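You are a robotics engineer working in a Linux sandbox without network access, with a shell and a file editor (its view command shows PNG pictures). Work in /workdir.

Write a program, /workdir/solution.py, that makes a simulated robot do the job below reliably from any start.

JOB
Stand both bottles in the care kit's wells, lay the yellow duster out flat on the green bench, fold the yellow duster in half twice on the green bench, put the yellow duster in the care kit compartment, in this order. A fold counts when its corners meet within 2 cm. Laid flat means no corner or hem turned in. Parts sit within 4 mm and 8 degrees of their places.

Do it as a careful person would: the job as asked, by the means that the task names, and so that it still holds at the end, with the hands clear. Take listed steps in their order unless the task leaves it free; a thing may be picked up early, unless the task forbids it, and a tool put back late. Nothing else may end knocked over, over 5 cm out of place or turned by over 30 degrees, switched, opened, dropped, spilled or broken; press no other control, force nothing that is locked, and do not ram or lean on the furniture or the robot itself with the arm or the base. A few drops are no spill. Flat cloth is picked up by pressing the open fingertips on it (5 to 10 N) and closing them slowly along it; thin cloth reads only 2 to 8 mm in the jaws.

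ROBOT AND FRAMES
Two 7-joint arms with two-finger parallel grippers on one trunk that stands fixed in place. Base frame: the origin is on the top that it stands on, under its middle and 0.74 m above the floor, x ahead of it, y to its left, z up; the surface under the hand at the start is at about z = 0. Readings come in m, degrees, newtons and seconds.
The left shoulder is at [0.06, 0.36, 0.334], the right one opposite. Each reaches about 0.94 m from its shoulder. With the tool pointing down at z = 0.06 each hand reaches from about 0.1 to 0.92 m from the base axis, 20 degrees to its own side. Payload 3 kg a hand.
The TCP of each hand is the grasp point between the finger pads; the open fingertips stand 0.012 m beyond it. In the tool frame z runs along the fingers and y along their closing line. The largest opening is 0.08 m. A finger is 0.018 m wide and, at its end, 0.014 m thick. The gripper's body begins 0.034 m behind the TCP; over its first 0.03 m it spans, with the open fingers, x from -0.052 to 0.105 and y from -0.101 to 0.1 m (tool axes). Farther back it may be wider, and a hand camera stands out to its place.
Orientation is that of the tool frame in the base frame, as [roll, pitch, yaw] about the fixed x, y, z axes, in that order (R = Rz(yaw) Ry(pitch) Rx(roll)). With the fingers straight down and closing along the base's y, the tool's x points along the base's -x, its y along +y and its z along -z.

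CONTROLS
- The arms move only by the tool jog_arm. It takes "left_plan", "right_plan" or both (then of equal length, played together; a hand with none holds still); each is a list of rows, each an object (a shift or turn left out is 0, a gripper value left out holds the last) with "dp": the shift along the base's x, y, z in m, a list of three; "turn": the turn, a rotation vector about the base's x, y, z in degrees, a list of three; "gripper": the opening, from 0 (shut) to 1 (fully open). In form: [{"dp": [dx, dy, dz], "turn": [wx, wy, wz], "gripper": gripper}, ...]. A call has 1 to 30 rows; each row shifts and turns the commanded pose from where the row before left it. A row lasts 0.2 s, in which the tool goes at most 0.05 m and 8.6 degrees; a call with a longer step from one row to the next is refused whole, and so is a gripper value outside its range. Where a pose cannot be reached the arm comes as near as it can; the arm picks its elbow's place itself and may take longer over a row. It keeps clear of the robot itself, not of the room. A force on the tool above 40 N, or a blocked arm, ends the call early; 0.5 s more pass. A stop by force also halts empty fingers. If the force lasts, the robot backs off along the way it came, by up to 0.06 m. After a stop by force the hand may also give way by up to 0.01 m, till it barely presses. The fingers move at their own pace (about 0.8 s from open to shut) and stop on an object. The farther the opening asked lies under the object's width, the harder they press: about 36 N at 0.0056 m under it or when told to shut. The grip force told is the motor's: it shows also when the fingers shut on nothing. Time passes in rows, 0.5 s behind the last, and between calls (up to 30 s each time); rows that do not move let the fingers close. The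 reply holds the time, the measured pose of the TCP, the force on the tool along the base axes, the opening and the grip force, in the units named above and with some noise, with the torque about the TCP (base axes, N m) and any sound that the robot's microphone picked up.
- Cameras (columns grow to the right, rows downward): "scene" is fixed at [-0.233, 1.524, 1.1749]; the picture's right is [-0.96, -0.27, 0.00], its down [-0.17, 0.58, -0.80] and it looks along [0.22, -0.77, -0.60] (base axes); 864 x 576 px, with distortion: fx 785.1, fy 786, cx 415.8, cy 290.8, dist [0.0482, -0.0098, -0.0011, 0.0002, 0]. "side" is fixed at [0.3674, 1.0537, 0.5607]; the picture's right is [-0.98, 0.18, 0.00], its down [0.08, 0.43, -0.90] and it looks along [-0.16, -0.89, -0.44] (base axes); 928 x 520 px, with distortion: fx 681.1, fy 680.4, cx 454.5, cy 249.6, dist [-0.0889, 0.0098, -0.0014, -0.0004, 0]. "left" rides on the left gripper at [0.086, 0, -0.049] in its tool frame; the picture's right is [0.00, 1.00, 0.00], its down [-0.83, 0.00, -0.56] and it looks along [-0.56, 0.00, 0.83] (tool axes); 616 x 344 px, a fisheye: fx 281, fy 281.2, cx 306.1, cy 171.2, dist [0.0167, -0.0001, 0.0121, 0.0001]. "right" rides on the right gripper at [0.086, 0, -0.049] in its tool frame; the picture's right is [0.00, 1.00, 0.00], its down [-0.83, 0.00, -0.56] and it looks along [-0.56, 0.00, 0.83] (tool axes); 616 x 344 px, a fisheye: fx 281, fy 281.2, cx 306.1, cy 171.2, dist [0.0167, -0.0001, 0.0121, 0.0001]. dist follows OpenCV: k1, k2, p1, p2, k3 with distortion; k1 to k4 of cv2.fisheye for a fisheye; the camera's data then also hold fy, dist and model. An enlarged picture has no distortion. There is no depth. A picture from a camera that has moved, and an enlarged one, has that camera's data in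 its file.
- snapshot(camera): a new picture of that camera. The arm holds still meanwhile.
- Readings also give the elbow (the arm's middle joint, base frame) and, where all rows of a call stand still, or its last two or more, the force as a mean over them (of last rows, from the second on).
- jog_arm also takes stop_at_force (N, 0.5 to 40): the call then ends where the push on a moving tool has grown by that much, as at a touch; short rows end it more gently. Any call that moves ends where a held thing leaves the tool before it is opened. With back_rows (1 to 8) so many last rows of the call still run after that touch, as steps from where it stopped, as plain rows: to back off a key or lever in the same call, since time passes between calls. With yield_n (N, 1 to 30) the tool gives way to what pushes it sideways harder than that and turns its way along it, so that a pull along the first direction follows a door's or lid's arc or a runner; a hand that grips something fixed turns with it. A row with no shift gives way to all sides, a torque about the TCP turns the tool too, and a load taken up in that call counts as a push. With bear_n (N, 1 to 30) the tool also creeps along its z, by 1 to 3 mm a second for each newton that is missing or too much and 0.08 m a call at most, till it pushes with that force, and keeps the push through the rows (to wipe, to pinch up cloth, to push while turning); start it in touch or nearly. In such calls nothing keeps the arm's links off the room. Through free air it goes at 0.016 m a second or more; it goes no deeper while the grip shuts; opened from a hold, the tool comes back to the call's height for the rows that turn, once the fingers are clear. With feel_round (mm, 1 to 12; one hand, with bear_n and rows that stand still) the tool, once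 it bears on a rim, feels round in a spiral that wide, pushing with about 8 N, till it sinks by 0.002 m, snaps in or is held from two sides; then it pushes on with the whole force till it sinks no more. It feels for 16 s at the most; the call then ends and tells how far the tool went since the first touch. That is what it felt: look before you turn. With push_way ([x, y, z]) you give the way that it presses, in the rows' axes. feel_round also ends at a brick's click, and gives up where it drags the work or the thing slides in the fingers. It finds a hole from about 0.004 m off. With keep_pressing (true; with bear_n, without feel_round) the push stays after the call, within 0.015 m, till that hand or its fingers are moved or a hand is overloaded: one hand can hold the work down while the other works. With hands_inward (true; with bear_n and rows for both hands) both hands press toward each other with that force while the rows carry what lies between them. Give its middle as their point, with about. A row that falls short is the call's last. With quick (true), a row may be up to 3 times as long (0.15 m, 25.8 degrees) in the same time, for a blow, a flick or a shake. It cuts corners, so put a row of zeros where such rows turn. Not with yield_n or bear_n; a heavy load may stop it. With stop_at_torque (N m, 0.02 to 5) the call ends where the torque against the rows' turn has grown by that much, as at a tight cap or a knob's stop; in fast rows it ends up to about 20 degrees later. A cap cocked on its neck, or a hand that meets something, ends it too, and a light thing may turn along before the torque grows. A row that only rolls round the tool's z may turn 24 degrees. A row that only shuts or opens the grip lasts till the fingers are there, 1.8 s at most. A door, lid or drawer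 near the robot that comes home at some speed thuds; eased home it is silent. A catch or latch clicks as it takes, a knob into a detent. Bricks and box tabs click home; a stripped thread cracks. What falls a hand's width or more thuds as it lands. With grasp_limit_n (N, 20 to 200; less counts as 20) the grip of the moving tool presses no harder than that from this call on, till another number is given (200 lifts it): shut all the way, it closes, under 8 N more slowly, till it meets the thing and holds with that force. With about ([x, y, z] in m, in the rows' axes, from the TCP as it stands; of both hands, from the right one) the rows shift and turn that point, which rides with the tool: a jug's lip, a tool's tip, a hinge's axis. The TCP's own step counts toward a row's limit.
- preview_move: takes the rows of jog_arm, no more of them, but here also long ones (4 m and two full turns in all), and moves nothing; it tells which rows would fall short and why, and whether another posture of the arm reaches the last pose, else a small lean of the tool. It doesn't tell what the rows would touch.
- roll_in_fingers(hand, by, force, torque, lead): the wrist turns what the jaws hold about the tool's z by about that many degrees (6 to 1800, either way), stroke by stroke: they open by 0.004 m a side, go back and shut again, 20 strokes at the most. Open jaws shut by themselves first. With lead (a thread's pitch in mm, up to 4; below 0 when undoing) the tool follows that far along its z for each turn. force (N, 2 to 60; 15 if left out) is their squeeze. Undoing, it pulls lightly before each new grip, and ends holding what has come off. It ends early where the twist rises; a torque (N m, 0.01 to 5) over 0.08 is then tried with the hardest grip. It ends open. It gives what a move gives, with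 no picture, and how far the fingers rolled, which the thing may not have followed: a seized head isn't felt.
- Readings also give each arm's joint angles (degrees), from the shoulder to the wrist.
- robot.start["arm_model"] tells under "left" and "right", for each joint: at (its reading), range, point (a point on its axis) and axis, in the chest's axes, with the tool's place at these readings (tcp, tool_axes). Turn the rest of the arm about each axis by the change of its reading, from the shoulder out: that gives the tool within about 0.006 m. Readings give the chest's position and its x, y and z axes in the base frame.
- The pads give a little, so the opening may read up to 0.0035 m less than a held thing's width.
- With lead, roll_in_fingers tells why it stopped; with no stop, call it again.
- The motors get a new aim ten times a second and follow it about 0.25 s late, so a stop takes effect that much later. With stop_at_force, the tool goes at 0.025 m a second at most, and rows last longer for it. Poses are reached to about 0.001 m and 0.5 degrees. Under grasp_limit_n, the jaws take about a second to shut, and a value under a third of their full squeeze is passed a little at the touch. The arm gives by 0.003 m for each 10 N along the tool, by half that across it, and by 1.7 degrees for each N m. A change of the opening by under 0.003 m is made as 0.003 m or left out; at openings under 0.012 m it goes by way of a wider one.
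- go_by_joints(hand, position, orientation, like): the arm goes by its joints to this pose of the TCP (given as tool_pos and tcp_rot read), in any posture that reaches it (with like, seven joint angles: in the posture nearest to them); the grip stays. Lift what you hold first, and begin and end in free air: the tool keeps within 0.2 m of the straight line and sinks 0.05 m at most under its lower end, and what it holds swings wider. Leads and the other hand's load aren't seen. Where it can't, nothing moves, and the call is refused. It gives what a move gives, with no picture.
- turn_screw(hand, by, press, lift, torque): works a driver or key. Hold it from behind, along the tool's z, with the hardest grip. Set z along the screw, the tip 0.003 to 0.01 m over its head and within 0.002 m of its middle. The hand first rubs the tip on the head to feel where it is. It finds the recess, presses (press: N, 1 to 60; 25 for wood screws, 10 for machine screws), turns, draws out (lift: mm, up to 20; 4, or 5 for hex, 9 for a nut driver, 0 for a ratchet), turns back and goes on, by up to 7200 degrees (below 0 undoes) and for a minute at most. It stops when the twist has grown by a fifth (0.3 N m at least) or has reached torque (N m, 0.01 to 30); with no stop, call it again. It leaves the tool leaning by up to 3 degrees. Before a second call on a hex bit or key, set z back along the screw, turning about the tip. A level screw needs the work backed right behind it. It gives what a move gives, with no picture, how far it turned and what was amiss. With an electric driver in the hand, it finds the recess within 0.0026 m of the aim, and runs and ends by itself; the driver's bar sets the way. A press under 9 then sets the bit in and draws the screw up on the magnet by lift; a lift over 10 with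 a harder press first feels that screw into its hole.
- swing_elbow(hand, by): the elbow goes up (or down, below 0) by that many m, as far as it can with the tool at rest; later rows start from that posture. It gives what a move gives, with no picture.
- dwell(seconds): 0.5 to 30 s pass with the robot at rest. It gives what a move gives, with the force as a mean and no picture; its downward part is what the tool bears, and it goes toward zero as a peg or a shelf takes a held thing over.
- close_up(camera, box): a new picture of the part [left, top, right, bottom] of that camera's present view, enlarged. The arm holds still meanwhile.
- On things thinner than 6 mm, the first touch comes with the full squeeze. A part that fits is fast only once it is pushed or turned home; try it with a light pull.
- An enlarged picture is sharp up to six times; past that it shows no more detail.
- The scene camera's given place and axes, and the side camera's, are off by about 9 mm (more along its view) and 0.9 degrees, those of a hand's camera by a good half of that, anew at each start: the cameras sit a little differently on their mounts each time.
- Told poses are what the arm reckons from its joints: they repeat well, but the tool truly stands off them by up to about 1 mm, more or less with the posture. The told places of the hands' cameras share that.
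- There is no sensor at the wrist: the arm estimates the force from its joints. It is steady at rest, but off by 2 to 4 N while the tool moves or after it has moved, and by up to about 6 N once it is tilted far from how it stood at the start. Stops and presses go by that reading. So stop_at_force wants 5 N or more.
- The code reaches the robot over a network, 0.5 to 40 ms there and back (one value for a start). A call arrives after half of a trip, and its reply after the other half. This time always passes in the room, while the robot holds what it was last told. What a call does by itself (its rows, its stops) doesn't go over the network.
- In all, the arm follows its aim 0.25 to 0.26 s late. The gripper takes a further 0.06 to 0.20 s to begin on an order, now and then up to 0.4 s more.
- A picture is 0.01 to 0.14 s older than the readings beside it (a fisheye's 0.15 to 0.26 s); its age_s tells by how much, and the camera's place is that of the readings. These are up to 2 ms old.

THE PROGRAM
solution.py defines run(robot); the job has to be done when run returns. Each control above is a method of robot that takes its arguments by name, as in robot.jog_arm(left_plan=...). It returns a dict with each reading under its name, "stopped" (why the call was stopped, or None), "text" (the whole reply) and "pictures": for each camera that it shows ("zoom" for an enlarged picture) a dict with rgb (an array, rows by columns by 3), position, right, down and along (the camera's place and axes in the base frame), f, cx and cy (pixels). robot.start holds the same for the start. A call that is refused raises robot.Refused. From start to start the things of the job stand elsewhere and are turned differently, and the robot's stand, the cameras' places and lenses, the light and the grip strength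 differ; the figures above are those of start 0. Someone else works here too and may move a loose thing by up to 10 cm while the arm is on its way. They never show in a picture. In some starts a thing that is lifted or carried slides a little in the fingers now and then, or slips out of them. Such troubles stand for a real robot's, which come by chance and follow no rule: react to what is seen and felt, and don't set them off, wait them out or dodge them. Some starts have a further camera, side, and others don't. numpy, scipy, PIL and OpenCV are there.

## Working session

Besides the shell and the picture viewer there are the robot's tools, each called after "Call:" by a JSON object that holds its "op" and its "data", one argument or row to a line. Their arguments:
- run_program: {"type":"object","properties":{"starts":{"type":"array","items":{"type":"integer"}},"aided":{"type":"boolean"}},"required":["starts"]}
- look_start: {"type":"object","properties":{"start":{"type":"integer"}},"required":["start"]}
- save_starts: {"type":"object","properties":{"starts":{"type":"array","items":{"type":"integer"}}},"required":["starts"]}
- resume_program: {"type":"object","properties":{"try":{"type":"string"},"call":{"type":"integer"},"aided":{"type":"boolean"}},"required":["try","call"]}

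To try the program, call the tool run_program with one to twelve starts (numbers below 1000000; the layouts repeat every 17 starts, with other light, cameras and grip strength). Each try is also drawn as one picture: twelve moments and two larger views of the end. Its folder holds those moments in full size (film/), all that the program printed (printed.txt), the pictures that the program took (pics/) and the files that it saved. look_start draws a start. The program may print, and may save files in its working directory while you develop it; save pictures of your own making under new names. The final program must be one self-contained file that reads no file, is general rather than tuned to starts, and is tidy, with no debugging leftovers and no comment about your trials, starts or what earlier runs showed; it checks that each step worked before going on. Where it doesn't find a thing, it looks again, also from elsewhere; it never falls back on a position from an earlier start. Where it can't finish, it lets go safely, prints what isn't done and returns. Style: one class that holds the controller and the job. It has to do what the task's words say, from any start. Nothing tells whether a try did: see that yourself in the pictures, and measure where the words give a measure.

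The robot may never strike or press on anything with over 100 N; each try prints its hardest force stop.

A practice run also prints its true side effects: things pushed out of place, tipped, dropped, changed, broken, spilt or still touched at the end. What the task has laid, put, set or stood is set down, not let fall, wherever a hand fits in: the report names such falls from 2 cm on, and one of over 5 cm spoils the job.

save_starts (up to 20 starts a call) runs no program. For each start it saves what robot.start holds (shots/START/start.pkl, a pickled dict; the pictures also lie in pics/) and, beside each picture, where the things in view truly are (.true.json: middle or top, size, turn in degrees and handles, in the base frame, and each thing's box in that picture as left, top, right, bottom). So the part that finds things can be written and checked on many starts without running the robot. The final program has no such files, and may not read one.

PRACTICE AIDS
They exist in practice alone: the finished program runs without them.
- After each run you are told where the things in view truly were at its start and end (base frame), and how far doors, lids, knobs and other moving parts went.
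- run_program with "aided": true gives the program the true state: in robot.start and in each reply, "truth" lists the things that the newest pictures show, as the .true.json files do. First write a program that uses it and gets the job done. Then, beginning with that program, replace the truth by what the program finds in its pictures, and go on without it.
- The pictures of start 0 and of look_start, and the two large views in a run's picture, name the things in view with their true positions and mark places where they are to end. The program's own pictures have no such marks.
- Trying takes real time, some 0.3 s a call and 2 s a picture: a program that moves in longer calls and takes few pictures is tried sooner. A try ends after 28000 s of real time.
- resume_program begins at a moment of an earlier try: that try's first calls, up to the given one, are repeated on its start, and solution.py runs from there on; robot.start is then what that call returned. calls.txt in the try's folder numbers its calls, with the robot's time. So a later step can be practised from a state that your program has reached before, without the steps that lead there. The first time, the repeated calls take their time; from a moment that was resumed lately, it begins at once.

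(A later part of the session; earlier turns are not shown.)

```bash
cd /workdir; cat src/30_seeing.py src/40_bottles.py
```

```text
    # ------------------------------------------------------------------ seeing

    def picture(self, hand, target=None, width=360):
        """An enlarged view, so many pixels of the hand's camera wide, around a point if one is given."""
        camera = self.robot.start['pictures'][hand]
        size = np.array(camera['rgb'].shape[1::-1])
        middle = size * [0.5, 0.39]
        if target is not None:
            pose = self.measured(hand)
            rotation = rotation_of(pose)
            middle = pixels_of(dict(camera, place=pose[:3] + rotation.apply(CAMERA_MOUNT),
                                    axes=rotation.apply(CAMERA_AXES).T), target)
        middle = np.clip(middle, [width / 2, 40], size - [width / 2, 40])
        half = np.minimum(width / 2, np.minimum(middle, size - middle))
        box = [int(value) for value in (*(middle - half), *(middle + half))]
        view = self.robot.close_up(camera=hand, box=box)['pictures']['zoom']
        view = self.placed(dict(view, hand=hand), self.camera_error[hand])
        self.add_colours(view)
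        self.hide_fingers(view)
        return view

    @staticmethod
    def placed(view, error):
        """The view with its camera's place and axes corrected by the mounting error."""
        axes = np.array([view['right'], view['down'], view['along']], float).T
        return dict(view, place=np.array(view['position']) + axes @ error[:3],
                    axes=axes @ Rotation.from_rotvec(error[3:]).as_matrix())

    def add_colours(self, view):
        """Adds log redness, blueness and brightness, each measured against the green bench."""
        red, green, blue = np.moveaxis(np.log(blurred(view['rgb'], 0.8) + 4), 2, 0)
        colours = np.dstack([red - green, blue - green, green])
        lit = colours[::3, ::3].reshape(-1, 3)
        lit = lit[(lit[:, 2] > np.log(35)) & (lit[:, 1] < 0.05)]
        known = self.bench_colour.get(view['hand'])
        limit = np.percentile(lit[:, 0], 5) + 0.12 if known is None else known[0] + 0.12
        bench = lit[lit[:, 0] < limit]
        if known is None or len(bench) > 3000:
            self.bench_colour[view['hand']] = np.median(bench, axis=0)
        view['red'], view['blue'], view['light'] = np.moveaxis(colours - self.bench_colour[view['hand']], 2, 0)
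        view['bench'] = (view['red'] < 0.14) & (np.abs(view['blue']) < 0.17) & (view['light'] > -1.2)
        view['yellow'] = (view['blue'] < -0.33) & (view['red'] > 0.15)
        smooth = blurred(view['rgb'], 0.8) / np.exp(self.bench_colour[view['hand']][2])
        view['smooth'] = np.dstack([smooth, np.ones(smooth.shape[:2])]).astype(np.float32)

    def hide_fingers(self, view):
        """Marks the part of a view that the hand's own fingers may cover."""
        pose = self.measured(view['hand'])
        half = self.state[view['hand'] + '_opening'] / 2
        hidden = np.zeros(view['bench'].shape, np.uint8)
        for side in (-1, 1):
            corners = grid([-0.012, 0.012], side * (half + np.array([-0.002, 0.018])), [-0.04, 0.014])
            corners[:, 1] += side * 0.012 * (corners[:, 2] < 0) * (np.abs(corners[:, 1]) > half + 0.01)
            pixels = pixels_of(view, pose[:3] + rotation_of(pose).apply(corners))
            cv2.fillConvexPoly(hidden, cv2.convexHull(np.clip(pixels, -5000, 5000).astype(np.int32)), 1)
        view['hidden'] = hidden > 0
        view['smooth'][view['hidden'], 3] = 0

    def calibrate(self, views):
        """Finds how the hand cameras truly sit, so that the bench's grain agrees between views."""
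        patch, search = 36, 12
        grains = []
        for view in views:
            grain = top_view(view, blurred(view['light'], 0.8), MAP_ORIGIN, MAP_SHAPE, MAP_CELL)
            bench = top_view(view, view['bench'], MAP_ORIGIN, MAP_SHAPE, MAP_CELL) > 0.99
            bench = cv2.erode(bench.astype(np.uint8), disc(4)).astype(np.float32)
            grain = (grain - blurred(grain * bench, 3.5) / np.maximum(blurred(bench, 3.5), 1e-3)) * bench
            grains.append((np.clip(grain, -0.04, 0.04), cv2.blur(bench, (patch, patch), anchor=(0, 0)) > 0.85))
        matches = []
        for a, b in itertools.combinations(range(len(views)), 2):
            pairs = []
            for row, column in np.argwhere((grains[a][1] & grains[b][1])[::14, ::14]) * 14:
                around = grains[b][0][max(row - search, 0):row + patch + search,
                                      max(column - search, 0):column + patch + search]
                if around.shape != (patch + 2 * search,) * 2:
                    continue
                scores = cv2.matchTemplate(around, grains[a][0][row:row + patch, column:column + patch],
                                           cv2.TM_CCOEFF_NORMED)
                peak = peak_of(scores)
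                if peak is not None and scores.max() > 0.33:
                    middle = np.array([row, column]) + (patch - 1) / 2
                    pairs.append([middle, middle + peak - search])
            if len(pairs) > 3:
                points = np.pad(MAP_ORIGIN + MAP_CELL * np.array(pairs), ((0, 0), (0, 0), (0, 1)))
                matches.append([(views[i], pixels_of(views[i], points[:, k])) for k, i in enumerate((a, b))])
        spread = np.tile([0.003] * 3 + [0.005] * 3, 2)

        def misfit(scaled):
            error = dict(zip(HANDS, (scaled * spread).reshape(2, 6)))
            gaps = [np.subtract(*(on_level(self.placed(view, error[view['hand']]), pixels, 0.0)
                                  for view, pixels in match)).ravel() for match in matches]
            return np.concatenate([*gaps, scaled * 0.001])

        scaled = np.zeros(12)
        for tolerance in (0.004, 0.001):
            scaled = least_squares(misfit, scaled, loss='cauchy', f_scale=tolerance, diff_step=1e-3).x
        self.camera_error = dict(zip(HANDS, (scaled * spread).reshape(2, 6)))
        return [self.placed(view, self.camera_error[view['hand']]) for view in views]

    def kit_outline(self, cell):
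        """The kit and a margin around it, as a polygon on the map in cells of this size."""
        outline = self.on_kit(SQUARE * (KIT_HALF + 0.02))
        return np.rint((outline - MAP_ORIGIN) / cell)[:, ::-1].astype(np.int32)

    def map_bench(self, views):
        """Adds the bench that these views show to the map of free room."""
        for view in views:
            seen = top_view(view, view['bench'], MAP_ORIGIN, MAP_SHAPE, MAP_CELL) > 0.5
            self.free |= cv2.morphologyEx(seen.astype(np.uint8), cv2.MORPH_OPEN, disc(3)) > 0
        _, parts, stats, _ = cv2.connectedComponentsWithStats(self.free.astype(np.uint8))
        bench = parts == 1 + np.argmax(stats[1:, cv2.CC_STAT_AREA])
        self.walls = (MAP_ORIGIN[0] + MAP_CELL * np.flatnonzero(bench.sum(axis=1) > 40)[-1] - 0.008,
                      MAP_ORIGIN[1] + MAP_CELL * np.flatnonzero(bench.sum(axis=0) > 40)[0] + 0.008)
        free = (bench & ~self.overhang).astype(np.uint8)
        if self.kit is not None:
            cv2.fillPoly(free, [self.kit_outline(MAP_CELL)], 1)
        for place, _ in self.bottles.values():
            cv2.circle(free, np.rint((place - MAP_ORIGIN) / MAP_CELL)[::-1].astype(int).tolist(), 25, 1, -1)
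        cloth = max((self.cloth_mask(view, MAP_CELL) for view in views), key=np.sum)
        self.free |= cv2.dilate(cloth, disc(3)) > 0
        free = cv2.morphologyEx(free | cv2.dilate(cloth, disc(3)), cv2.MORPH_CLOSE, disc(4))
        self.room = cv2.distanceTransform(free, cv2.DIST_L2, 5) * MAP_CELL

    def map_overhangs(self, views):
        """Marks the brush's red handle, which juts out over bench that is seen to be free."""
        votes = sum(top_view(view, view['red'] > 0.66, MAP_ORIGIN, MAP_SHAPE, MAP_CELL, HANDLE_HEIGHT) for view in views)
        votes[:round((self.walls[0] - 0.13 - MAP_ORIGIN[0]) / MAP_CELL)] = 0
        self.overhang = cv2.dilate((votes > 2.5).astype(np.uint8), disc(2)) > 0

    def cloth_mask(self, view, cell):
        """The duster's silhouette on the map, in cells of this size."""
        shape = np.rint(np.array(MAP_SHAPE) * MAP_CELL / cell).astype(int)
        yellow = top_view(view, view['yellow'], MAP_ORIGIN, shape, cell, 0.002) > 0.5
        bench = top_view(view, view['bench'], MAP_ORIGIN, shape, cell, 0.002) > 0.5
        if self.kit is not None:
            bench = cv2.fillPoly(bench.astype(np.uint8), [self.kit_outline(cell)], 1)
        count, parts, stats, _ = cv2.connectedComponentsWithStats(yellow.astype(np.uint8))
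        mask = np.zeros(shape, np.uint8)
        for part in 1 + np.argsort(-stats[1:, cv2.CC_STAT_AREA])[:min(count - 1, 4)]:
            piece = (parts == part).astype(np.uint8)
            rim = cv2.dilate(piece, disc(round(0.01 / cell))) > cv2.dilate(piece, disc(round(0.004 / cell)))
            if piece.sum() * cell ** 2 > 0.004 and bench[rim].mean() > 0.4:
                outlines, _ = cv2.findContours(piece, cv2.RETR_EXTERNAL, cv2.CHAIN_APPROX_NONE)
                return cv2.drawContours(mask, outlines, -1, 1, -1)
        return mask

    def find_kit(self, views):
        """The kit's (x, y, yaw) from its red floor and its outline, or None."""
        floor = np.max([top_view(view, (view['red'] > 0.66) & (view['blue'] > -0.02), MAP_ORIGIN, MAP_SHAPE,
                                 MAP_CELL, KIT_FLOOR) for view in views], axis=0) > 0.5
        floor = cv2.morphologyEx(floor.astype(np.uint8), cv2.MORPH_OPEN, disc(17))
        outlines, _ = cv2.findContours(floor, cv2.RETR_EXTERNAL, cv2.CHAIN_APPROX_NONE)
        if not outlines:
            return None
        middle, size, angle = cv2.minAreaRect(max(outlines, key=cv2.contourArea))
        if not all(0.16 < side * MAP_CELL < 0.23 for side in size):
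            return None
        middle = MAP_ORIGIN + MAP_CELL * np.array(middle[::-1])
        block = grid(np.linspace(0.115, 0.155, 4), np.linspace(-0.09, 0.09, 12))

        def wood(yaw):
            points = raised(middle + turned(block, yaw), KIT_TOP)
            return sum(sampled(view, ((view['red'] > 0.28) & (view['light'] < 0.3)).astype(np.float32), points).sum()
                       for view in views)

        yaw = max(-angle + np.arange(0, 360, 90), key=wood)
        views = sorted(views, key=lambda view: np.linalg.norm(view['place'][:2] - middle))[:4]
        return self.fit_kit(views, [*(middle - turned(COMPARTMENT_MIDDLE, yaw)), wrapped(yaw)], 0.003)[0]

    @staticmethod
    def fit_kit(views, start, step):
        """Moves the kit's model onto the edges in these views."""
        ring = np.array([heading(angle) for angle in range(0, 360, 15)])
        outlines = []
        for view in views:
            camera = turned(view['place'][:2] - start[:2], -start[2])
            points = [raised(bottle['well'] + ring * (bottle['radius'] + 0.001), KIT_TOP) for bottle in BOTTLES.values()]
            normals = [ring, ring]
            for normal in np.array([[1, 0], [0, 1], [-1, 0], [0, -1]]):
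                line = (normal + np.outer(np.linspace(-0.9, 0.9, 16), across(normal))) * KIT_HALF
                points.append(raised(line, KIT_TOP if camera @ normal < np.abs(normal) @ KIT_HALF else 0.0))
                normals.append(np.tile(normal, (16, 1)))
            outlines.append((np.concatenate(points), raised(turned(np.concatenate(normals), start[2]), 0.0)))

        def score(candidates, gap):
            total = 0
            for view, (points, normals) in zip(views, outlines):
                places = np.array([kit[:2] + turned(points[:, :2], kit[2]) for kit in candidates])
                total = total + edge_strength(view, raised(places, points[:, 2]), normals, gap)
            return total / len(views)

        return climbed(score, start, (step, step, step * 400))

    @staticmethod
    def bottle_likeness(view, bottle, places, floor):
        """How well (0 to 1) the colours in a view fit this bottle standing at each place."""
        neutral = (view['red'] > 0.05) & (view['red'] < 0.45) & (view['blue'] > -0.12) & ~view['hidden']
        toward = view['place'][:2] - places
        toward /= np.linalg.norm(toward, axis=1, keepdims=True) + 1e-9

        def mean_of(image, radius, z, angles):
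            points = np.stack([places + radius * turned(toward, angle) for angle in angles], axis=1)
            return sampled(view, image.astype(np.float32), raised(points, floor + z)).mean(axis=1)

        cap = (0.006, bottle['height'] - 0.002, range(0, 360, 60))
        shoulder = (0.7 * bottle['radius'] + 0.3 * CAP_RADIUS, bottle['height'] - CAP_HEIGHT - 0.7 * SHOULDER_HEIGHT,
                    range(-75, 76, 30))
        likeness = mean_of(neutral, *cap) * mean_of(neutral if bottle['white'] else view['yellow'], *shoulder)
        cap_light = mean_of(view['light'], *cap)
        if not bottle['white']:
            return likeness * (cap_light < 0.4)
        return (likeness * mean_of(view['light'] > 0.15, *shoulder)
                * np.clip((mean_of(view['light'], *shoulder) - cap_light) / 0.4, 0, 1))

    def find_bottle(self, views, name, near=None, floor=0.0):
        """Where this bottle stands, or None; near limits the search to the reach of a nudge."""
        bottle = BOTTLES[name]
        if near is None:
            places = grid(np.arange(0.1, self.walls[0], 0.003), np.arange(self.walls[1], 0.15, 0.003))
        else:
            places = near + grid(*[np.arange(-0.13, 0.13, 0.002)] * 2)
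        likeness = np.array([self.bottle_likeness(view, bottle, places, floor) for view in views])
        best = np.argmax(likeness.sum(axis=0))
        witnesses = [view for view, like in zip(views, likeness[:, best]) if like > 0.5]
        if len(witnesses) < min(2, len(views)):
            return None
        return self.fit_bottle(witnesses, bottle, places[best], floor)[0]

    @staticmethod
    def fit_bottle(views, bottle, start, floor):
        """Moves a standing bottle's model onto the edges in these views."""
        outlines = []
        top, radius = bottle['height'], bottle['radius']
        for view in views:
            toward = view['place'][:2] - start
            points, normals = [], []
            for size, low, high in ((radius, 0.03, top - CAP_HEIGHT - SHOULDER_HEIGHT), (CAP_RADIUS, top - CAP_HEIGHT, top)):
                tangent = np.degrees(np.arccos(min(size / np.linalg.norm(toward), 1)))
                for side, z in itertools.product((-1, 1), np.linspace(low, high, 10)):
                    normals.append(heading(bearing(toward) + side * tangent))
                    points.append([*(size * normals[-1]), floor + z])
            for size, z, facing in ((CAP_RADIUS, top - 0.0005, 180), (CAP_RADIUS, top - CAP_HEIGHT, 0),
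                                    (radius, bottle['label'][1], 0)):
                for angle in np.linspace(-70, 70, 14):
                    normals.append(heading(bearing(toward) + facing + angle))
                    points.append([*(size * normals[-1]), floor + z])
            outlines.append((np.array(points), raised(normals, 0.0)))

        def score(candidates, gap):
            return np.mean([edge_strength(view, raised(candidates, 0.0)[:, None] + points, normals, gap)
                            for view, (points, normals) in zip(views, outlines)], axis=0)

        return climbed(score, start, (0.0015, 0.0015))

    def survey(self):
        """Looks over the bench from several poses with both hands, calibrates, and finds the things."""
        views = []
        for x, y, z, yaw, pitch, roll in ((0.42, 0.33, 0.4, 0, 15, 0), (0.45, 0.22, 0.33, -65, 25, 0),
                                          (0.4, 0.36, 0.3, 35, 5, 0), (0.44, 0.2, 0.36, 0, 18, 12)):
            self.move({hand: pose_of((x, side * y), z, side * yaw, pitch, side * roll) for hand, side in SIDE.items()},
                      {'rows': 1})
            views += [self.picture(hand) for hand in HANDS]
        views = self.calibrate(views)
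        self.map_bench(views)
        self.map_overhangs(views)
        self.kit = self.find_kit(views)
        for name in BOTTLES:
            place = self.find_bottle(views, name)
            if place is not None:
                self.bottles[name] = (place, 0.0)
        self.map_bench(views)

    def look_at(self, hand, target, distance=0.3, yaw=None, width=300):
        """Takes a picture of a point from about that far, from a pose that is free and close by."""
        options = grid(np.arange(-180, 181, 15), [5, 15, 26, 36, 46], [-20, 0, 20], [distance, distance * 1.12])
        poses = np.column_stack([np.zeros((len(options), 3)), options[:, :3], np.full(len(options), FULL_OPENING)])
        sight = np.array([-np.sin(np.radians(28)), 0, np.cos(np.radians(28))])
        poses[:, :3] = target - rotation_of(poses).apply(CAMERA_MOUNT + options[:, 3:] * sight)
        aside = {OTHER[hand]: self.resting(OTHER[hand])}
        cost = (np.abs(poses[:, 3] - (self.aim[hand][3] if yaw is None else yaw)) / (90 if yaw is None else 30)
                + np.hypot(poses[:, 4] - 26, poses[:, 5]) / 20 + options[:, 3] / distance
                + 300 * np.maximum(0.012 - self.pair_margins({hand: poses, **aside}), 0))
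        self.travel({hand: poses[np.argmin(cost)]})
        return self.picture(hand, target, width)

    # ------------------------------------------------------------------ bottles

    def plan_bottle(self, name):
        """The hand, and its poses at the bottle's cap and in the well, for carrying it upright."""
        bottle, (place, floor) = BOTTLES[name], self.bottles[name]
        well, grip = self.on_kit(bottle['well']), bottle['height'] - 0.004
        others, self.bottles = self.bottles, {key: spot for key, spot in self.bottles.items() if key != name}
        yaws, plans = np.arange(-180.0, 181.0, 10.0), []
        for hand, pitch in itertools.product(HANDS, range(-40, 65, 10)):
            picks = np.array([pose_of(place, floor + grip, yaw, pitch, opening=0.06) for yaw in yaws])
            drops = np.array([pose_of(well, KIT_FLOOR + grip, yaw, pitch, opening=0.04) for yaw in yaws])
            lacks = [np.maximum(0.011 - np.min([self.margins(hand, stage) for stage in (
                poses, changed(poses, z=poses[0, 2] + 0.04), drawn_back(poses, 0.05))], axis=0), 0)
                for poses in (picks, drops)]
            cost = (300 * np.add.outer(*lacks) + np.abs(np.subtract.outer(yaws, yaws)) / 150
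                    + np.abs(yaws - self.aim[hand][3])[:, None] / 200 + abs(pitch) / (40 if pitch > 0 else 25)
                    + (1.5 if hand == LEFT else 0))
            pick, drop = np.unravel_index(np.argmin(cost), cost.shape)
            plans.append((cost.min(), hand, picks[pick], drops[drop]))
        self.bottles = others
        return min(plans, key=lambda plan: plan[0])[1:]

    def take_bottle(self, name):
        """Grips the bottle by its cap. Returns the hand and its pose in the well, or None."""
        hand, pick, drop = self.plan_bottle(name)
        self.travel({hand: changed(drawn_back(pick, 0.05), opening=FULL_OPENING)})
        place, floor = self.bottles.pop(name)
        seen = self.find_bottle([self.picture(hand, pick[:3] - [0, 0, 0.03], 260)], name, place, floor)
        if seen is None:
            return None
        if np.linalg.norm(seen - place) > 0.015:
            self.bottles[name] = (seen, floor)
            return None
        pick = changed(pick, xy=seen)
        if self.move({hand: drawn_back(pick, 0.035)}, {hand: pick, 'step': 0.02}, {'rows': 1}):
            self.move({hand: changed(pick, opening=0.03)}, {hand: changed(pick, opening=0.0)}, {'rows': 1})
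        if self.holds_cap(hand):
            return hand, drop
        self.let_go(hand, 0.06)
        return None

    def holds_cap(self, hand):
        return abs(self.state[hand + '_opening'] - 2 * CAP_RADIUS) < 0.005 and self.aim[hand][6] == 0

    def let_go(self, hand, opening):
        """Opens the jaws where they are and draws the hand back."""
        self.load.pop(hand, None)
        pose = changed(self.aim[hand], opening=opening)
        self.move({hand: pose}, {hand: drawn_back(pose, 0.05), 'step': 0.025}, {'rows': 1})

    def set_in_well(self, hand, name, drop):
        """Carries the held bottle low to its well and eases it in."""
        bottle, seated = BOTTLES[name], drop[2]
        self.load[hand] = np.array([[0, 0, -depth, bottle['radius']]
                                    for depth in (0.03, 0.055, bottle['height'] - bottle['radius'] - 0.006)])
        over = changed(drop, z=seated + KIT_TOP - KIT_FLOOR + 0.008, opening=0.0)
        aside = changed(over, xy=over[:2] + (0.035 + 0.0004 * max(over[4], 0)) * heading(over[3]))
        if self.margins(hand, aside)[0] < 0:
            aside = over
        if not self.carry(hand, aside):
            raise Trouble('the ' + name + ' did not get to its well')
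        view = self.picture(hand, raised(over[:2], KIT_TOP), 320)
        self.kit, score = self.fit_kit([view], self.kit, 0.001)
        log('kit', self.kit, score, 'aside', aside[:2] - over[:2])
        over = changed(over, xy=self.on_kit(bottle['well']))
        self.move({hand: over}, {'rows': 1})
        self.move({hand: changed(over, z=seated - 0.002)}, step=0.005, stop_at_force=6)
        log('RES first', name, self.aim[hand][2] - seated, over)
        if self.aim[hand][2] > seated + 0.012:
            self.move({hand: self.aim[hand], 'rows': 2}, bear_n=10, feel_round=4, push_way=[0, 0, -1])
            log('RES felt', name, self.aim[hand][2] - seated, self.aim[hand][:2] - over[:2])

    def look_for_bottle(self, name, near):
        """Looks for a bottle from above where it last was, then from elsewhere."""
        views = []
        for target, yaw in ((near, None), (near, 60), (self.kit[:2], 0), ((0.42, -0.15), 0)):
            views.append(self.look_at(RIGHT, raised(target, 0.05), 0.33, yaw, 360))
            place = self.find_bottle(views[-2:], name, near if len(views) < 3 else None)
            if place is not None:
                self.bottles[name] = (place, 0.0)
                return
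        raise Trouble('the ' + name + ' is not to be seen standing')

    def stow_bottle(self, name):
        """Stands a bottle in its well, and sees that it stands there."""
        bottle, last = BOTTLES[name], np.array([0.45, -0.3])
        for _ in range(6):
            if name not in self.bottles:
                self.look_for_bottle(name, last)
            last = self.bottles[name][0]
            held = self.take_bottle(name)
            if not held:
                continue
            hand, drop = held
            try:
                self.set_in_well(hand, name, drop)
            except Trouble:
                if self.holds_cap(hand):
                    raise
            last = self.aim[hand][:2]
            self.let_go(hand, 0.04)
            well = self.on_kit(bottle['well'])
            if np.linalg.norm(last - well) < 0.02:
                view = self.picture(hand, raised(well, 0.07), 260)
                place = self.find_bottle([view], name, well, KIT_FLOOR)
                log('RES check', name, None if place is None else place - well)
                if place is not None and np.linalg.norm(place - well) < 0.007:
                    self.bottles[name] = (well, KIT_FLOOR)
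                    return
        raise Trouble('the ' + name + ' is not in its well')
```

```bash
cd /workdir; cat src/50_duster.py src/60_cloth.py src/70_fold.py
```

```text
    # ------------------------------------------------------------------ seeing the duster

    def see_duster(self):
        """The duster's outline as seen from above; looks again, also from elsewhere, if it isn't seen whole."""
        targets = [self.duster_place, self.duster_place, (0.38, 0.3), (0.38, -0.1), self.kit[:2], (0.3, 0.1)]
        for attempt in range(8):
            target = np.array(targets[attempt % len(targets)])
            hand = LEFT if target[1] > -0.08 else RIGHT
            view = self.look_at(hand, raised(target, 0.0), 0.46 + 0.03 * min(attempt, 2), 0, 310 + 16 * min(attempt, 2))
            mask = self.cloth_mask(view, 0.001)
            if not mask.any():
                continue
            outline = max(cv2.findContours(mask, cv2.RETR_EXTERNAL, cv2.CHAIN_APPROX_NONE)[0], key=len)
            outline = MAP_ORIGIN + 0.001 * outline[:, 0, ::-1]
            self.duster_place = middle = (outline.min(axis=0) + outline.max(axis=0)) / 2
            beyond = outline + 0.006 * (outline - middle) / np.linalg.norm(outline - middle, axis=1, keepdims=True)
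            if sampled(view, view['smooth'], raised(beyond, 0.0))[:, 3].min() > 0.5:
                self.map_bench([view])
                self.duster = self.described(view, outline)
                return self.duster
            targets.insert(attempt + 1, middle)
        raise Trouble('the duster is not to be seen')

    @staticmethod
    def described(view, outline):
        """Area, middle and convex corners of an outline, which runs anticlockwise with points 2 mm apart."""
        area = cv2.contourArea(outline.astype(np.float32), True)
        outline = outline if area > 0 else outline[::-1]
        outline = np.mean([np.roll(outline, shift, axis=0) for shift in (-1, 0, 1)], axis=0)
        length = np.cumsum(np.linalg.norm(outline - np.roll(outline, 1, axis=0), axis=1))
        steps = np.arange(0, length[-1], 0.002)
        outline = np.column_stack([np.interp(steps, length, column, period=length[-1]) for column in outline.T])
        count = len(outline)
        before, after = (np.roll(outline, shift, axis=0) - outline for shift in (8, -8))
        angles = (np.degrees(np.arctan2(*before.T[::-1]) - np.arctan2(*after.T[::-1]))) % 360
        corners = []
        for index in np.flatnonzero((angles < 135) & (angles <= np.min(
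                [np.roll(angles, shift) for shift in range(-7, 8)], axis=0))):
            lines, runs = [], []
            for way in (1, -1):
                points = outline[(index + way * np.arange(3, count // 2)) % count]
                run = 8
                while run < min(len(points), 160):
                    off = (points[:run] - points[0]) @ across(unit(points[run] - points[0]))
                    bend = unit(points[run] - points[run - 5]) @ unit(points[run - 5] - points[max(run - 25, 0)])
                    if np.abs(off).max() > 0.002 + 0.00008 * run or bend < 0.8:
                        break
                    run += 1
                near = points[:int(np.clip(run - 3, 6, 25))]
                direction = np.linalg.svd(near - near.mean(axis=0))[2][0]
                lines.append((near.mean(axis=0), direction * np.sign(direction @ (near[-1] - near[0]))))
                runs.append(points[max(run - 3, 0)])
            (first, along), (second, back) = lines
            angle = (bearing(back) - bearing(along)) % 360
            point = outline[index]
            if 30 < angle < 150:
                point = first + along * ((second - first) @ across(back)) / (along @ across(back))
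            blunt = np.linalg.norm(outline - point, axis=1).min()
            corners.append(dict(tip=outline[index], point=point if blunt < 0.012 else outline[index], blunt=blunt,
                                angle=angle, sides=(along, back), ends=runs,
                                inward=unit(unit(before[index]) + unit(after[index]))))
        shading = np.linalg.norm(blurred(view['smooth'][..., :3], 0.5) - blurred(view['smooth'][..., :3], 2.5), axis=2)
        shading = (shading / np.linalg.norm(view['smooth'][..., :3], axis=2).clip(0.05)).astype(np.float32)
        for corner in corners:
            patch = corner['point'] + grid(*[np.arange(0.007, 0.045, 0.001)] * 2) @ np.array(corner['sides'])
            corner['rough'] = np.percentile(sampled(view, shading, raised(patch, 0.002)), 97)
            corner['runs'] = [np.linalg.norm(end - corner['point']) for end in corner['ends']]
        frame = cv2.boxPoints(cv2.minAreaRect(outline.astype(np.float32))).astype(float)
        frame = frame if cv2.contourArea(frame.astype(np.float32), True) > 0 else frame[::-1]
        size = np.sort(np.linalg.norm(frame[:2] - frame[1:3], axis=1))
        quad = []
        for point, before, after in zip(frame, np.roll(frame, 1, axis=0), np.roll(frame, -1, axis=0)):
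            sides = unit(np.array([before, after]) - point)
            local = (outline - point) @ sides.T
            bands = [local[(np.abs(local[:, 1 - axis] - 0.035) < 0.02) & (local[:, axis] < 0.04), axis] for axis in (0, 1)]
            quad.append(point + np.array([np.median(band) if len(band) else 0.04 for band in bands]) @ sides)
        return dict(outline=outline, quad=np.array(quad), area=abs(area) / DUSTER ** 2, corners=corners, view=view, frame=frame, size=size,
                    fill=abs(area) / size.prod(), middle=frame.mean(axis=0))

    # ------------------------------------------------------------------ handling the duster

    def ground_room(self, points):
        """How far points on the bench are from anything that stands on it."""
        cells = np.clip(np.rint((points - MAP_ORIGIN) / MAP_CELL).astype(int), 0, np.array(MAP_SHAPE) - 1)
        off_kit = np.maximum(np.abs(turned(points - self.kit[:2], -self.kit[2])) - KIT_HALF, 0)
        return np.minimum(self.room[cells[..., 0], cells[..., 1]], np.linalg.norm(off_kit, axis=-1))

    def place_for(self, size, wish):
        """The middle of a free patch of bench of this size (along x and y), close to the wished one."""
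        middles = grid(np.arange(0.3, 0.5, 0.01), np.arange(-0.1, 0.3, 0.01))
        patch = grid(*(np.linspace(-length / 2, length / 2, 12) for length in size))
        room = self.ground_room(middles[:, None] + patch).min(axis=1)
        return middles[np.argmin(np.linalg.norm(middles - wish, axis=1) + 5 * np.maximum(0.085 - room, 0))]

    def touch_height(self, pose):
        """The TCP's height when the fingertips touch the bare bench, or the kit's floor."""
        inside = np.all(np.abs(turned(pose[:2] - self.kit[:2], -self.kit[2])) < KIT_HALF)
        return 0.012 * np.cos(np.radians(pose[4])) + 0.007 * abs(np.sin(np.radians(pose[4]))) + KIT_FLOOR * inside

    def above(self, poses, height):
        """These poses with the fingertips at a height over the ground."""
        return {hand: changed(pose, z=self.touch_height(pose) + height) for hand, pose in poses.items()}

    def holds_cloth(self, hand):
        return self.aim[hand][6] < 0.01 and self.state[hand + '_opening'] > 0.0008

    def press(self, poses, clear, depth):
        """Lowers each hand from a clear height till it meets the cloth, and presses it in by depth."""
        self.move(self.above(poses, clear))
        near, floor = self.above(poses, min(clear, 0.008)), self.above(poses, 0.0003)
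        for hand in poses:
            self.move({hand: near[hand], 'step': 0.005}, {hand: floor[hand], 'step': 0.002}, stop_at_force=7)
        log('touch', {h: round(self.measured(h)[2] - self.touch_height(poses[h]), 4) for h in poses})
        pressed = {hand: changed(pose, z=max(self.measured(hand)[2] - depth, pose[2])) for hand, pose in floor.items()}
        self.move(pressed)
        return pressed

    def pinch(self, poses, clear, inward=(0.0, 0.0)):
        """Presses the open fingertips on the cloth and closes them; the finger on the inward side stays in place.

        Returns whether all hands hold cloth.
        """
        pressed = self.press(poses, clear, 0.0025)
        self.pinch_width.update({hand: pose[6] for hand, pose in poses.items()})
        self.move(*({hand: changed(pose, pose[:2] + np.multiply(inward, pose[6] / 2 * share), opening=pose[6] * (1 - share))
                     for hand, pose in pressed.items()} for share in (0.25, 0.5, 0.7, 1)), {'rows': 2})
        for _ in range(3):
            loose = {hand: changed(self.aim[hand], z=self.aim[hand][2] + 0.002, opening=0.0) for hand in poses
                     if self.state['stopped'] or self.state[hand + '_finger_force'] < 12}
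            self.move(loose, {'rows': 3})
        log('RES pinch', {h: (self.state[h + '_opening'], self.state[h + '_finger_force'], poses[h][[0, 1, 3, 4, 6]]) for h in poses})
        return all(map(self.holds_cloth, poses))

    @staticmethod
    def landing(end, forward, below, held, drag):
        """The last three points of a path that lays a pinched hem of so many layers on so many others.

        A flap hangs under the jaws. A step back on the way down lays it forward, and a low drag takes up the slack.
        """
        low = 0.0148 + LAYER * (below + held)
        return [raised(end - forward * back, z) for back, z in ((drag - 0.009, low + 0.015), (drag, low), (0, low))]

    def set_down(self, legs, forward):
        """Goes through the legs of a landing; the leading fingers then wipe the pinched pleat out forward."""
        legs = [{hand: changed(pose, z=pose[2] + self.touch_height(pose) - 0.012) for hand, pose in leg.items()}
                for leg in shut(legs)]
        if not self.move({**legs[0], 'step': 0.02}, {'rows': 1}, *legs[1:], step=0.008):
            return
        self.peek('dragged', forward)
        pressed = self.press(legs[-1], min(pose[2] - self.touch_height(pose) for pose in legs[-1].values()), 0.002)
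        widths = {hand: self.pinch_width[hand] + 0.002 for hand in pressed}
        self.move(*({hand: changed(pose, xy=pose[:2] + forward * widths[hand] * share / 2, opening=widths[hand] * share)
                     for hand, pose in pressed.items()} for share in (1 / 3, 2 / 3, 1)), {'rows': 2})
        self.peek('opened', forward)
        self.move({hand: changed(self.aim[hand], z=0.08) for hand in pressed})

    def drop_cloth(self):
        """Lowers whatever cloth is held to the bench, opens the jaws and lifts the hands."""
        hands = [hand for hand in HANDS if self.aim[hand][6] == 0 or self.aim[hand][2] < 0.08]
        if hands:
            low, high = self.leaned({hand: [changed(self.aim[hand], z=z) for z in (0.024, 0.1)] for hand in hands})
            self.move(low)
            self.move(*({hand: changed(pose, opening=0.04) for hand, pose in leg.items()} for leg in (low, high)))

    @staticmethod
    def carry_tracks(poses, turn, path, apart):
        """Tracks that lift the cloth at these poses, turn it, and take the middle of the hands along a path."""
        centre = np.mean([pose[:2] for pose in poses], axis=0)
        top = path[0][2]
        stops = [(centre + (path[0][:2] - centre) * share, z, share, None)
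                 for share, z in ((0, 0.014), (0, 0.1), (0.33, 0.7 * top), (0.66, top), (1, top))]
        stops += [(point[:2], point[2], 1, apart) for point in path[1:]]
        return [np.array([changed(pose, z=z, yaw=pose[3] + turn * share, xy=xy + turned(
            pose[:2] - centre if width is None else unit(pose[:2] - centre) * width / 2, turn * share))
            for xy, z, share, width in stops]) for pose in poses]

    @staticmethod
    def trailing_path(end, forward, length):
        """The path on which cloth of this hanging length is trailed out behind the hands."""
        return [raised(end - forward * (length + 0.06) * back, z) for back, z in (
            (1, length + 0.07), (0.9, length + 0.02), (0.52, length / 2 + 0.02), (0.21, 0.065))]

    # ------------------------------------------------------------------ laying the duster flat

    def tip_spot(self, duster, tip):
        """A pinch across a tip of the outline: its pose, and by how much its yaw may differ."""
        outline = duster['outline']
        inward = unit(outline[np.linalg.norm(outline - tip, axis=1) < 0.05].mean(axis=0) - tip)
        return pose_of(tip + 0.018 * inward, 0.014, bearing(inward), opening=0.05), 35

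    @staticmethod
    def corner_spot(point, along, inward, aside=FINGER_HALF + 0.001, width=PINCH):
        """A pinch in a corner, for carrying the hem that runs along from it."""
        return pose_of(point + (PINCH_INSET + width / 2) * inward + aside * along, 0.014,
                       bearing(inward) - 90, opening=width), 0

    def hang_out(self, spot):
        """Lifts the duster by one spot and trails it out along y, which brings a corner to its far end."""
        pose, play = spot
        middle = self.place_for((0.16, 0.46), (0.4, 0.16))
        paths = [self.trailing_path(middle + 0.23 * forward, forward, 0.38) + [raised(middle + 0.23 * forward, 0.024)]
                 for forward in np.array([[0, 1], [0, -1]])]
        ways = [(0, self.carry_tracks([pose], 0, path, None), [play]) for path in paths]
        cost, _, legs = self.plan_tracks(ways)
        if cost > 14:
            return False
        self.note('hang', legs[0], cost)
        self.travel(legs[1])
        if self.pinch(legs[0], 0.03):
            self.move(*shut(legs[1:]))
            self.duster_place = middle
        self.drop_cloth()
        return True

    def spread(self, spots, inward, what):
        """Lifts the duster by two spots, stretches it between the hands and trails it out on the bench."""
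        poses, plays = zip(*spots)
        line = poses[0][:2] - poses[1][:2]
        widest, length = (0.39, 0.21) if inward is None else (0.285, 0.26)
        apart = max(min(np.linalg.norm(line) + 0.05, widest), np.linalg.norm(line))
        ways, courses = [], []
        for angle, side in itertools.product(range(0, 360, 180 if inward is None else 90), (1, -1)):
            turn, forward = wrapped(angle + 90 * side - bearing(line)), heading(angle)
            if abs(turn) < 120 and (inward is None or turned(inward, turn) @ forward < 0):
                middle = self.place_for(np.abs(forward) * (length + 0.05) + np.abs(across(forward)) * (apart + 0.02), (0.39, 0.06))
                end = middle + forward * (length / 2 - 0.02)
                path = self.trailing_path(end, forward, length) + self.landing(end, forward, 0, 1, 0.03)
                ways.append((abs(turn) / 90, self.carry_tracks(poses, turn, path, apart), plays))
                courses.append((middle, forward))
        cost, index, legs = self.plan_tracks(ways)
        log('  option', what, round(cost, 2))
        if cost > 14:
            return False
        self.note(what, legs[0], cost)
        self.travel(legs[1])
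        if self.pinch(legs[0], 0.012) and self.move(*shut(legs[1:5])):
            self.duster_place, forward = courses[index]
            legs = self.stretched(shut(legs[5:]), widest + 0.03)
            if self.move(*legs[:-2], step=0.035) and inward is not None:
                self.set_down(legs[-3:], forward)
        self.drop_cloth()
        return True

    def stretched(self, legs, widest):
        """Draws the hands apart till the cloth is taut. Returns the legs with the hands that far apart."""
        line = self.aim[LEFT][:2] - self.aim[RIGHT][:2]
        wider = unit(line) * np.clip((widest - np.linalg.norm(line)) / 2, 0.003, 0.05)
        self.move({hand: changed(self.aim[hand], xy=self.aim[hand][:2] + SIDE[hand] * wider) for hand in HANDS},
                  step=0.003, stop_at_force=6)
        apart = np.linalg.norm(self.aim[LEFT][:2] - self.aim[RIGHT][:2]) - 0.004
        log('RES stretch', round(np.linalg.norm(line), 3), round(apart, 3), self.state['left_wrist_force'], self.state['right_wrist_force'])
        return self.leaned({hand: [changed(leg[hand], xy=(leg[LEFT][:2] + leg[RIGHT][:2] + SIDE[hand] * apart * unit(line)) / 2)
                                   for leg in legs] for hand in HANDS})

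    @staticmethod
    def merit(corner):
        """How much (up to 1) a corner of the outline looks like one of the duster's own, lying smooth."""
        return (1 - abs(corner['angle'] - 90) / 40 - corner['blunt'] / 0.012 - corner['rough'] / 0.08
                - max(0, 0.05 - min(corner['runs'])) / 0.05)

    def hem_options(self, duster):
        """(merit, two spots, direction into the cloth) of the hems by which the duster can be lifted."""
        options, outline = [], duster['outline']
        for corner, side in itertools.product(duster['corners'], (0, 1)):
            if self.merit(corner) < 0 or corner['runs'][side] < 0.1:
                continue
            along = unit(corner['ends'][side] - corner['point'])
            inward = across(along) * (1, -1)[side]
            offsets = outline - corner['point']
            reach = np.where(np.abs(offsets @ inward) < 0.025 + 0.12 * offsets @ along, offsets @ along, 0)
            end, length = outline[np.argmax(reach)], reach.max()
            if not 0.2 < length < 0.335:
                continue
            spot = self.corner_spot(corner['point'], along, corner['sides'][1 - side])
            mate = min(duster['corners'], key=lambda other: np.linalg.norm(other['point'] - end))
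            if np.linalg.norm(mate['point'] - end) < 0.03 and self.merit(mate) > 0 and length > 0.27:
                options.append((1 + self.merit(corner) + self.merit(mate),
                                [spot, self.corner_spot(mate['point'], -along, mate['sides'][side])], inward, 'corners'))
            else:
                options.append((self.merit(corner) - abs(length - 0.29) / 0.1, [spot, self.tip_spot(duster, end)], inward, 'hem'))
        if duster['area'] > 0.72:
            nearest = [outline[np.argmin(np.linalg.norm(outline - point, axis=1))] for point in duster['frame']]
            missing = np.linalg.norm(nearest - duster['frame'], axis=1)
            for one, other in ((0, 1), (1, 2), (2, 3), (3, 0)):
                along = unit(duster['frame'][other] - duster['frame'][one])
                spots = [self.corner_spot(nearest[index], way * along, across(along)) for index, way in ((one, 1), (other, -1))]
                options.append((1.1 - (missing[one] + missing[other]) / 0.05, spots, across(along), 'frame'))
        return options

    def is_flat(self, duster):
        """Whether the outline is a full square with four sharp corners."""
        missing = [np.linalg.norm(duster['outline'] - point, axis=1).min() for point in duster['frame']]
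        log('flat?', duster['size'], round(duster['fill'], 3), np.array(missing))
        return duster['size'][0] > 0.275 and np.ptp(duster['size']) < 0.014 and duster['fill'] > 0.94 and max(missing) < 0.014

    def lay_flat(self):
        """Lifts the duster and trails it out, by ever better spots, till it lies flat."""
        best, stalled, hung = 0.0, 0, False
        for _ in range(30):
            duster = self.see_duster()
            if self.is_flat(duster):
                return duster
            best, stalled = (duster['area'], 0) if duster['area'] > min(best + 0.04, 0.75) else (best, stalled + 1)
            outline = duster['outline'][::2]
            apart = np.linalg.norm(outline[:, None] - outline, axis=2)
            tips = [self.tip_spot(duster, outline[index]) for index in np.unravel_index(np.argmax(apart), apart.shape)]
            options = sorted(self.hem_options(duster), key=lambda option: self.chance.normal(-option[0], 0.1))[:4]
            if hung and apart.max() > 0.25:
                options.append((0, tips, None, 'tips'))
            hung = stalled > 2 or not any(self.spread(*option[1:]) for option in options)
            if hung:
                spots = [self.tip_spot(duster, point) for point in self.chance.choice(outline, 6)]
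                spots = spots if stalled > 1 else sorted(tips, key=lambda spot: -spot[0][1]) + spots
                any(self.hang_out(spot) for spot in spots)
                best = 0.0
        raise Trouble('the duster does not lie flat')

    # ------------------------------------------------------------------ folding the duster

    def fold_tracks(self, starts, ends, layers):
        """Tracks on which two hands pinch a hem by its corners and turn it over toward the opposite ones."""
        tracks, short = [], self.V['short'][layers - 1]
        for start, end, way in zip(starts, ends, (1, -1)):
            forward, length = unit(end - start), np.linalg.norm(end - start)
            origin = start + way * unit(starts[1] - starts[0]) * self.V['aside'][layers - 1]
            grip, last = FOLD_INSET + FOLD_PINCH, length - short
            stops = [(grip - FOLD_PINCH / 2, 0.014), (grip + 0.008, 0.05), (grip + 0.2 * (last - grip), 0.085),
                     (grip + 0.55 * (last - grip), 0.1), (last - 0.03, 0.08), (last, self.V['z'])]
            tracks.append(np.array([pose_of(origin + ahead * forward, z, bearing(forward) - 90, opening=FOLD_PINCH)
                                    for ahead, z in stops]))
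        return tracks

    def fold(self, duster, layers):
        """Turns one half of the duster over onto the other. Returns the direction in which it went."""
        corners, ways, courses = duster['quad'], [], []
        for turns in range(4):
            starts, ends = np.roll(corners, turns, axis=0)[[[0, 1], [3, 2]]]
            if np.linalg.norm(ends[0] - starts[0]) > 0.8 * DUSTER:
                ways.append((self.V['prefer'](unit(np.sum(ends - starts, axis=0))), self.fold_tracks(starts, ends, layers), [0, 0]))
                courses.append((starts, ends))
        cost, index, legs = self.plan_tracks(ways, steady=True)
        starts, ends = courses[index]
        forward = unit(np.sum(ends - starts, axis=0))
        self.note('fold', legs[0], cost)
        self.travel(self.above(legs[0], 0.03))
        self.reachable(legs)
        if self.pinch(legs[0], 0.014, forward):
            self.move({**shut(legs)[1], 'step': 0.012})
            self.glance('lifted')
            if self.move(*shut(legs[2:]), step=0.025):
                self.glance('laid')
                self.move(*({hand: changed(pose, pose[:2] + forward * ahead, opening=opening) for hand, pose in legs[-1].items()}
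                            for ahead, opening in ((0.006, 0.018), (0.014, 0.03))), {'rows': 1})
                self.glance('opened')
                self.move({hand: changed(self.aim[hand], z=0.09) for hand in HANDS})
                self.turn_out(starts, ends, (0.15, 0.85) if layers == 1 else self.V['wipes'])
        self.duster_place = 0.25 * starts.mean(axis=0) + 0.75 * ends.mean(axis=0)
        self.drop_cloth()
        return forward

    def turn_out(self, starts, ends, shares):
        """Flips the hem that the pinch has left turned back: one fingertip holds the cloth, the other pushes the hem."""
        forward = unit(np.sum(ends - starts, axis=0))
        anchors = [np.dot([1 - share, share], (starts + ends) / 2) + forward * self.V['anchor'] for share in shares]
        openings = np.linspace(0.008, FULL_OPENING, 10)
        tracks = [np.array([pose_of(anchor + forward * opening / 2, 0.018, bearing(forward) - 90, opening=opening)
                            for opening in openings]) for anchor in anchors]
        cost, _, legs = self.plan_tracks([(0, [track[[0, -1]] for track in tracks], [0] * len(tracks))], steady=True)
        self.travel(self.above(legs[0], 0.04))
        self.glance('flap')
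        pressed = self.press(legs[0], 0.018, 0.002)
        self.move(*({hand: tipped(changed(pose, pose[:2] + forward * (opening - openings[0]) / 2, opening=opening), forward,
                                  -np.degrees(0.001 / (opening + 0.014))) for hand, pose in pressed.items()}
                    for opening in openings), {'rows': 2})
        self.glance('wiped')
        self.move({hand: changed(self.aim[hand], z=TRAVEL_HEIGHT) for hand in pressed})
```

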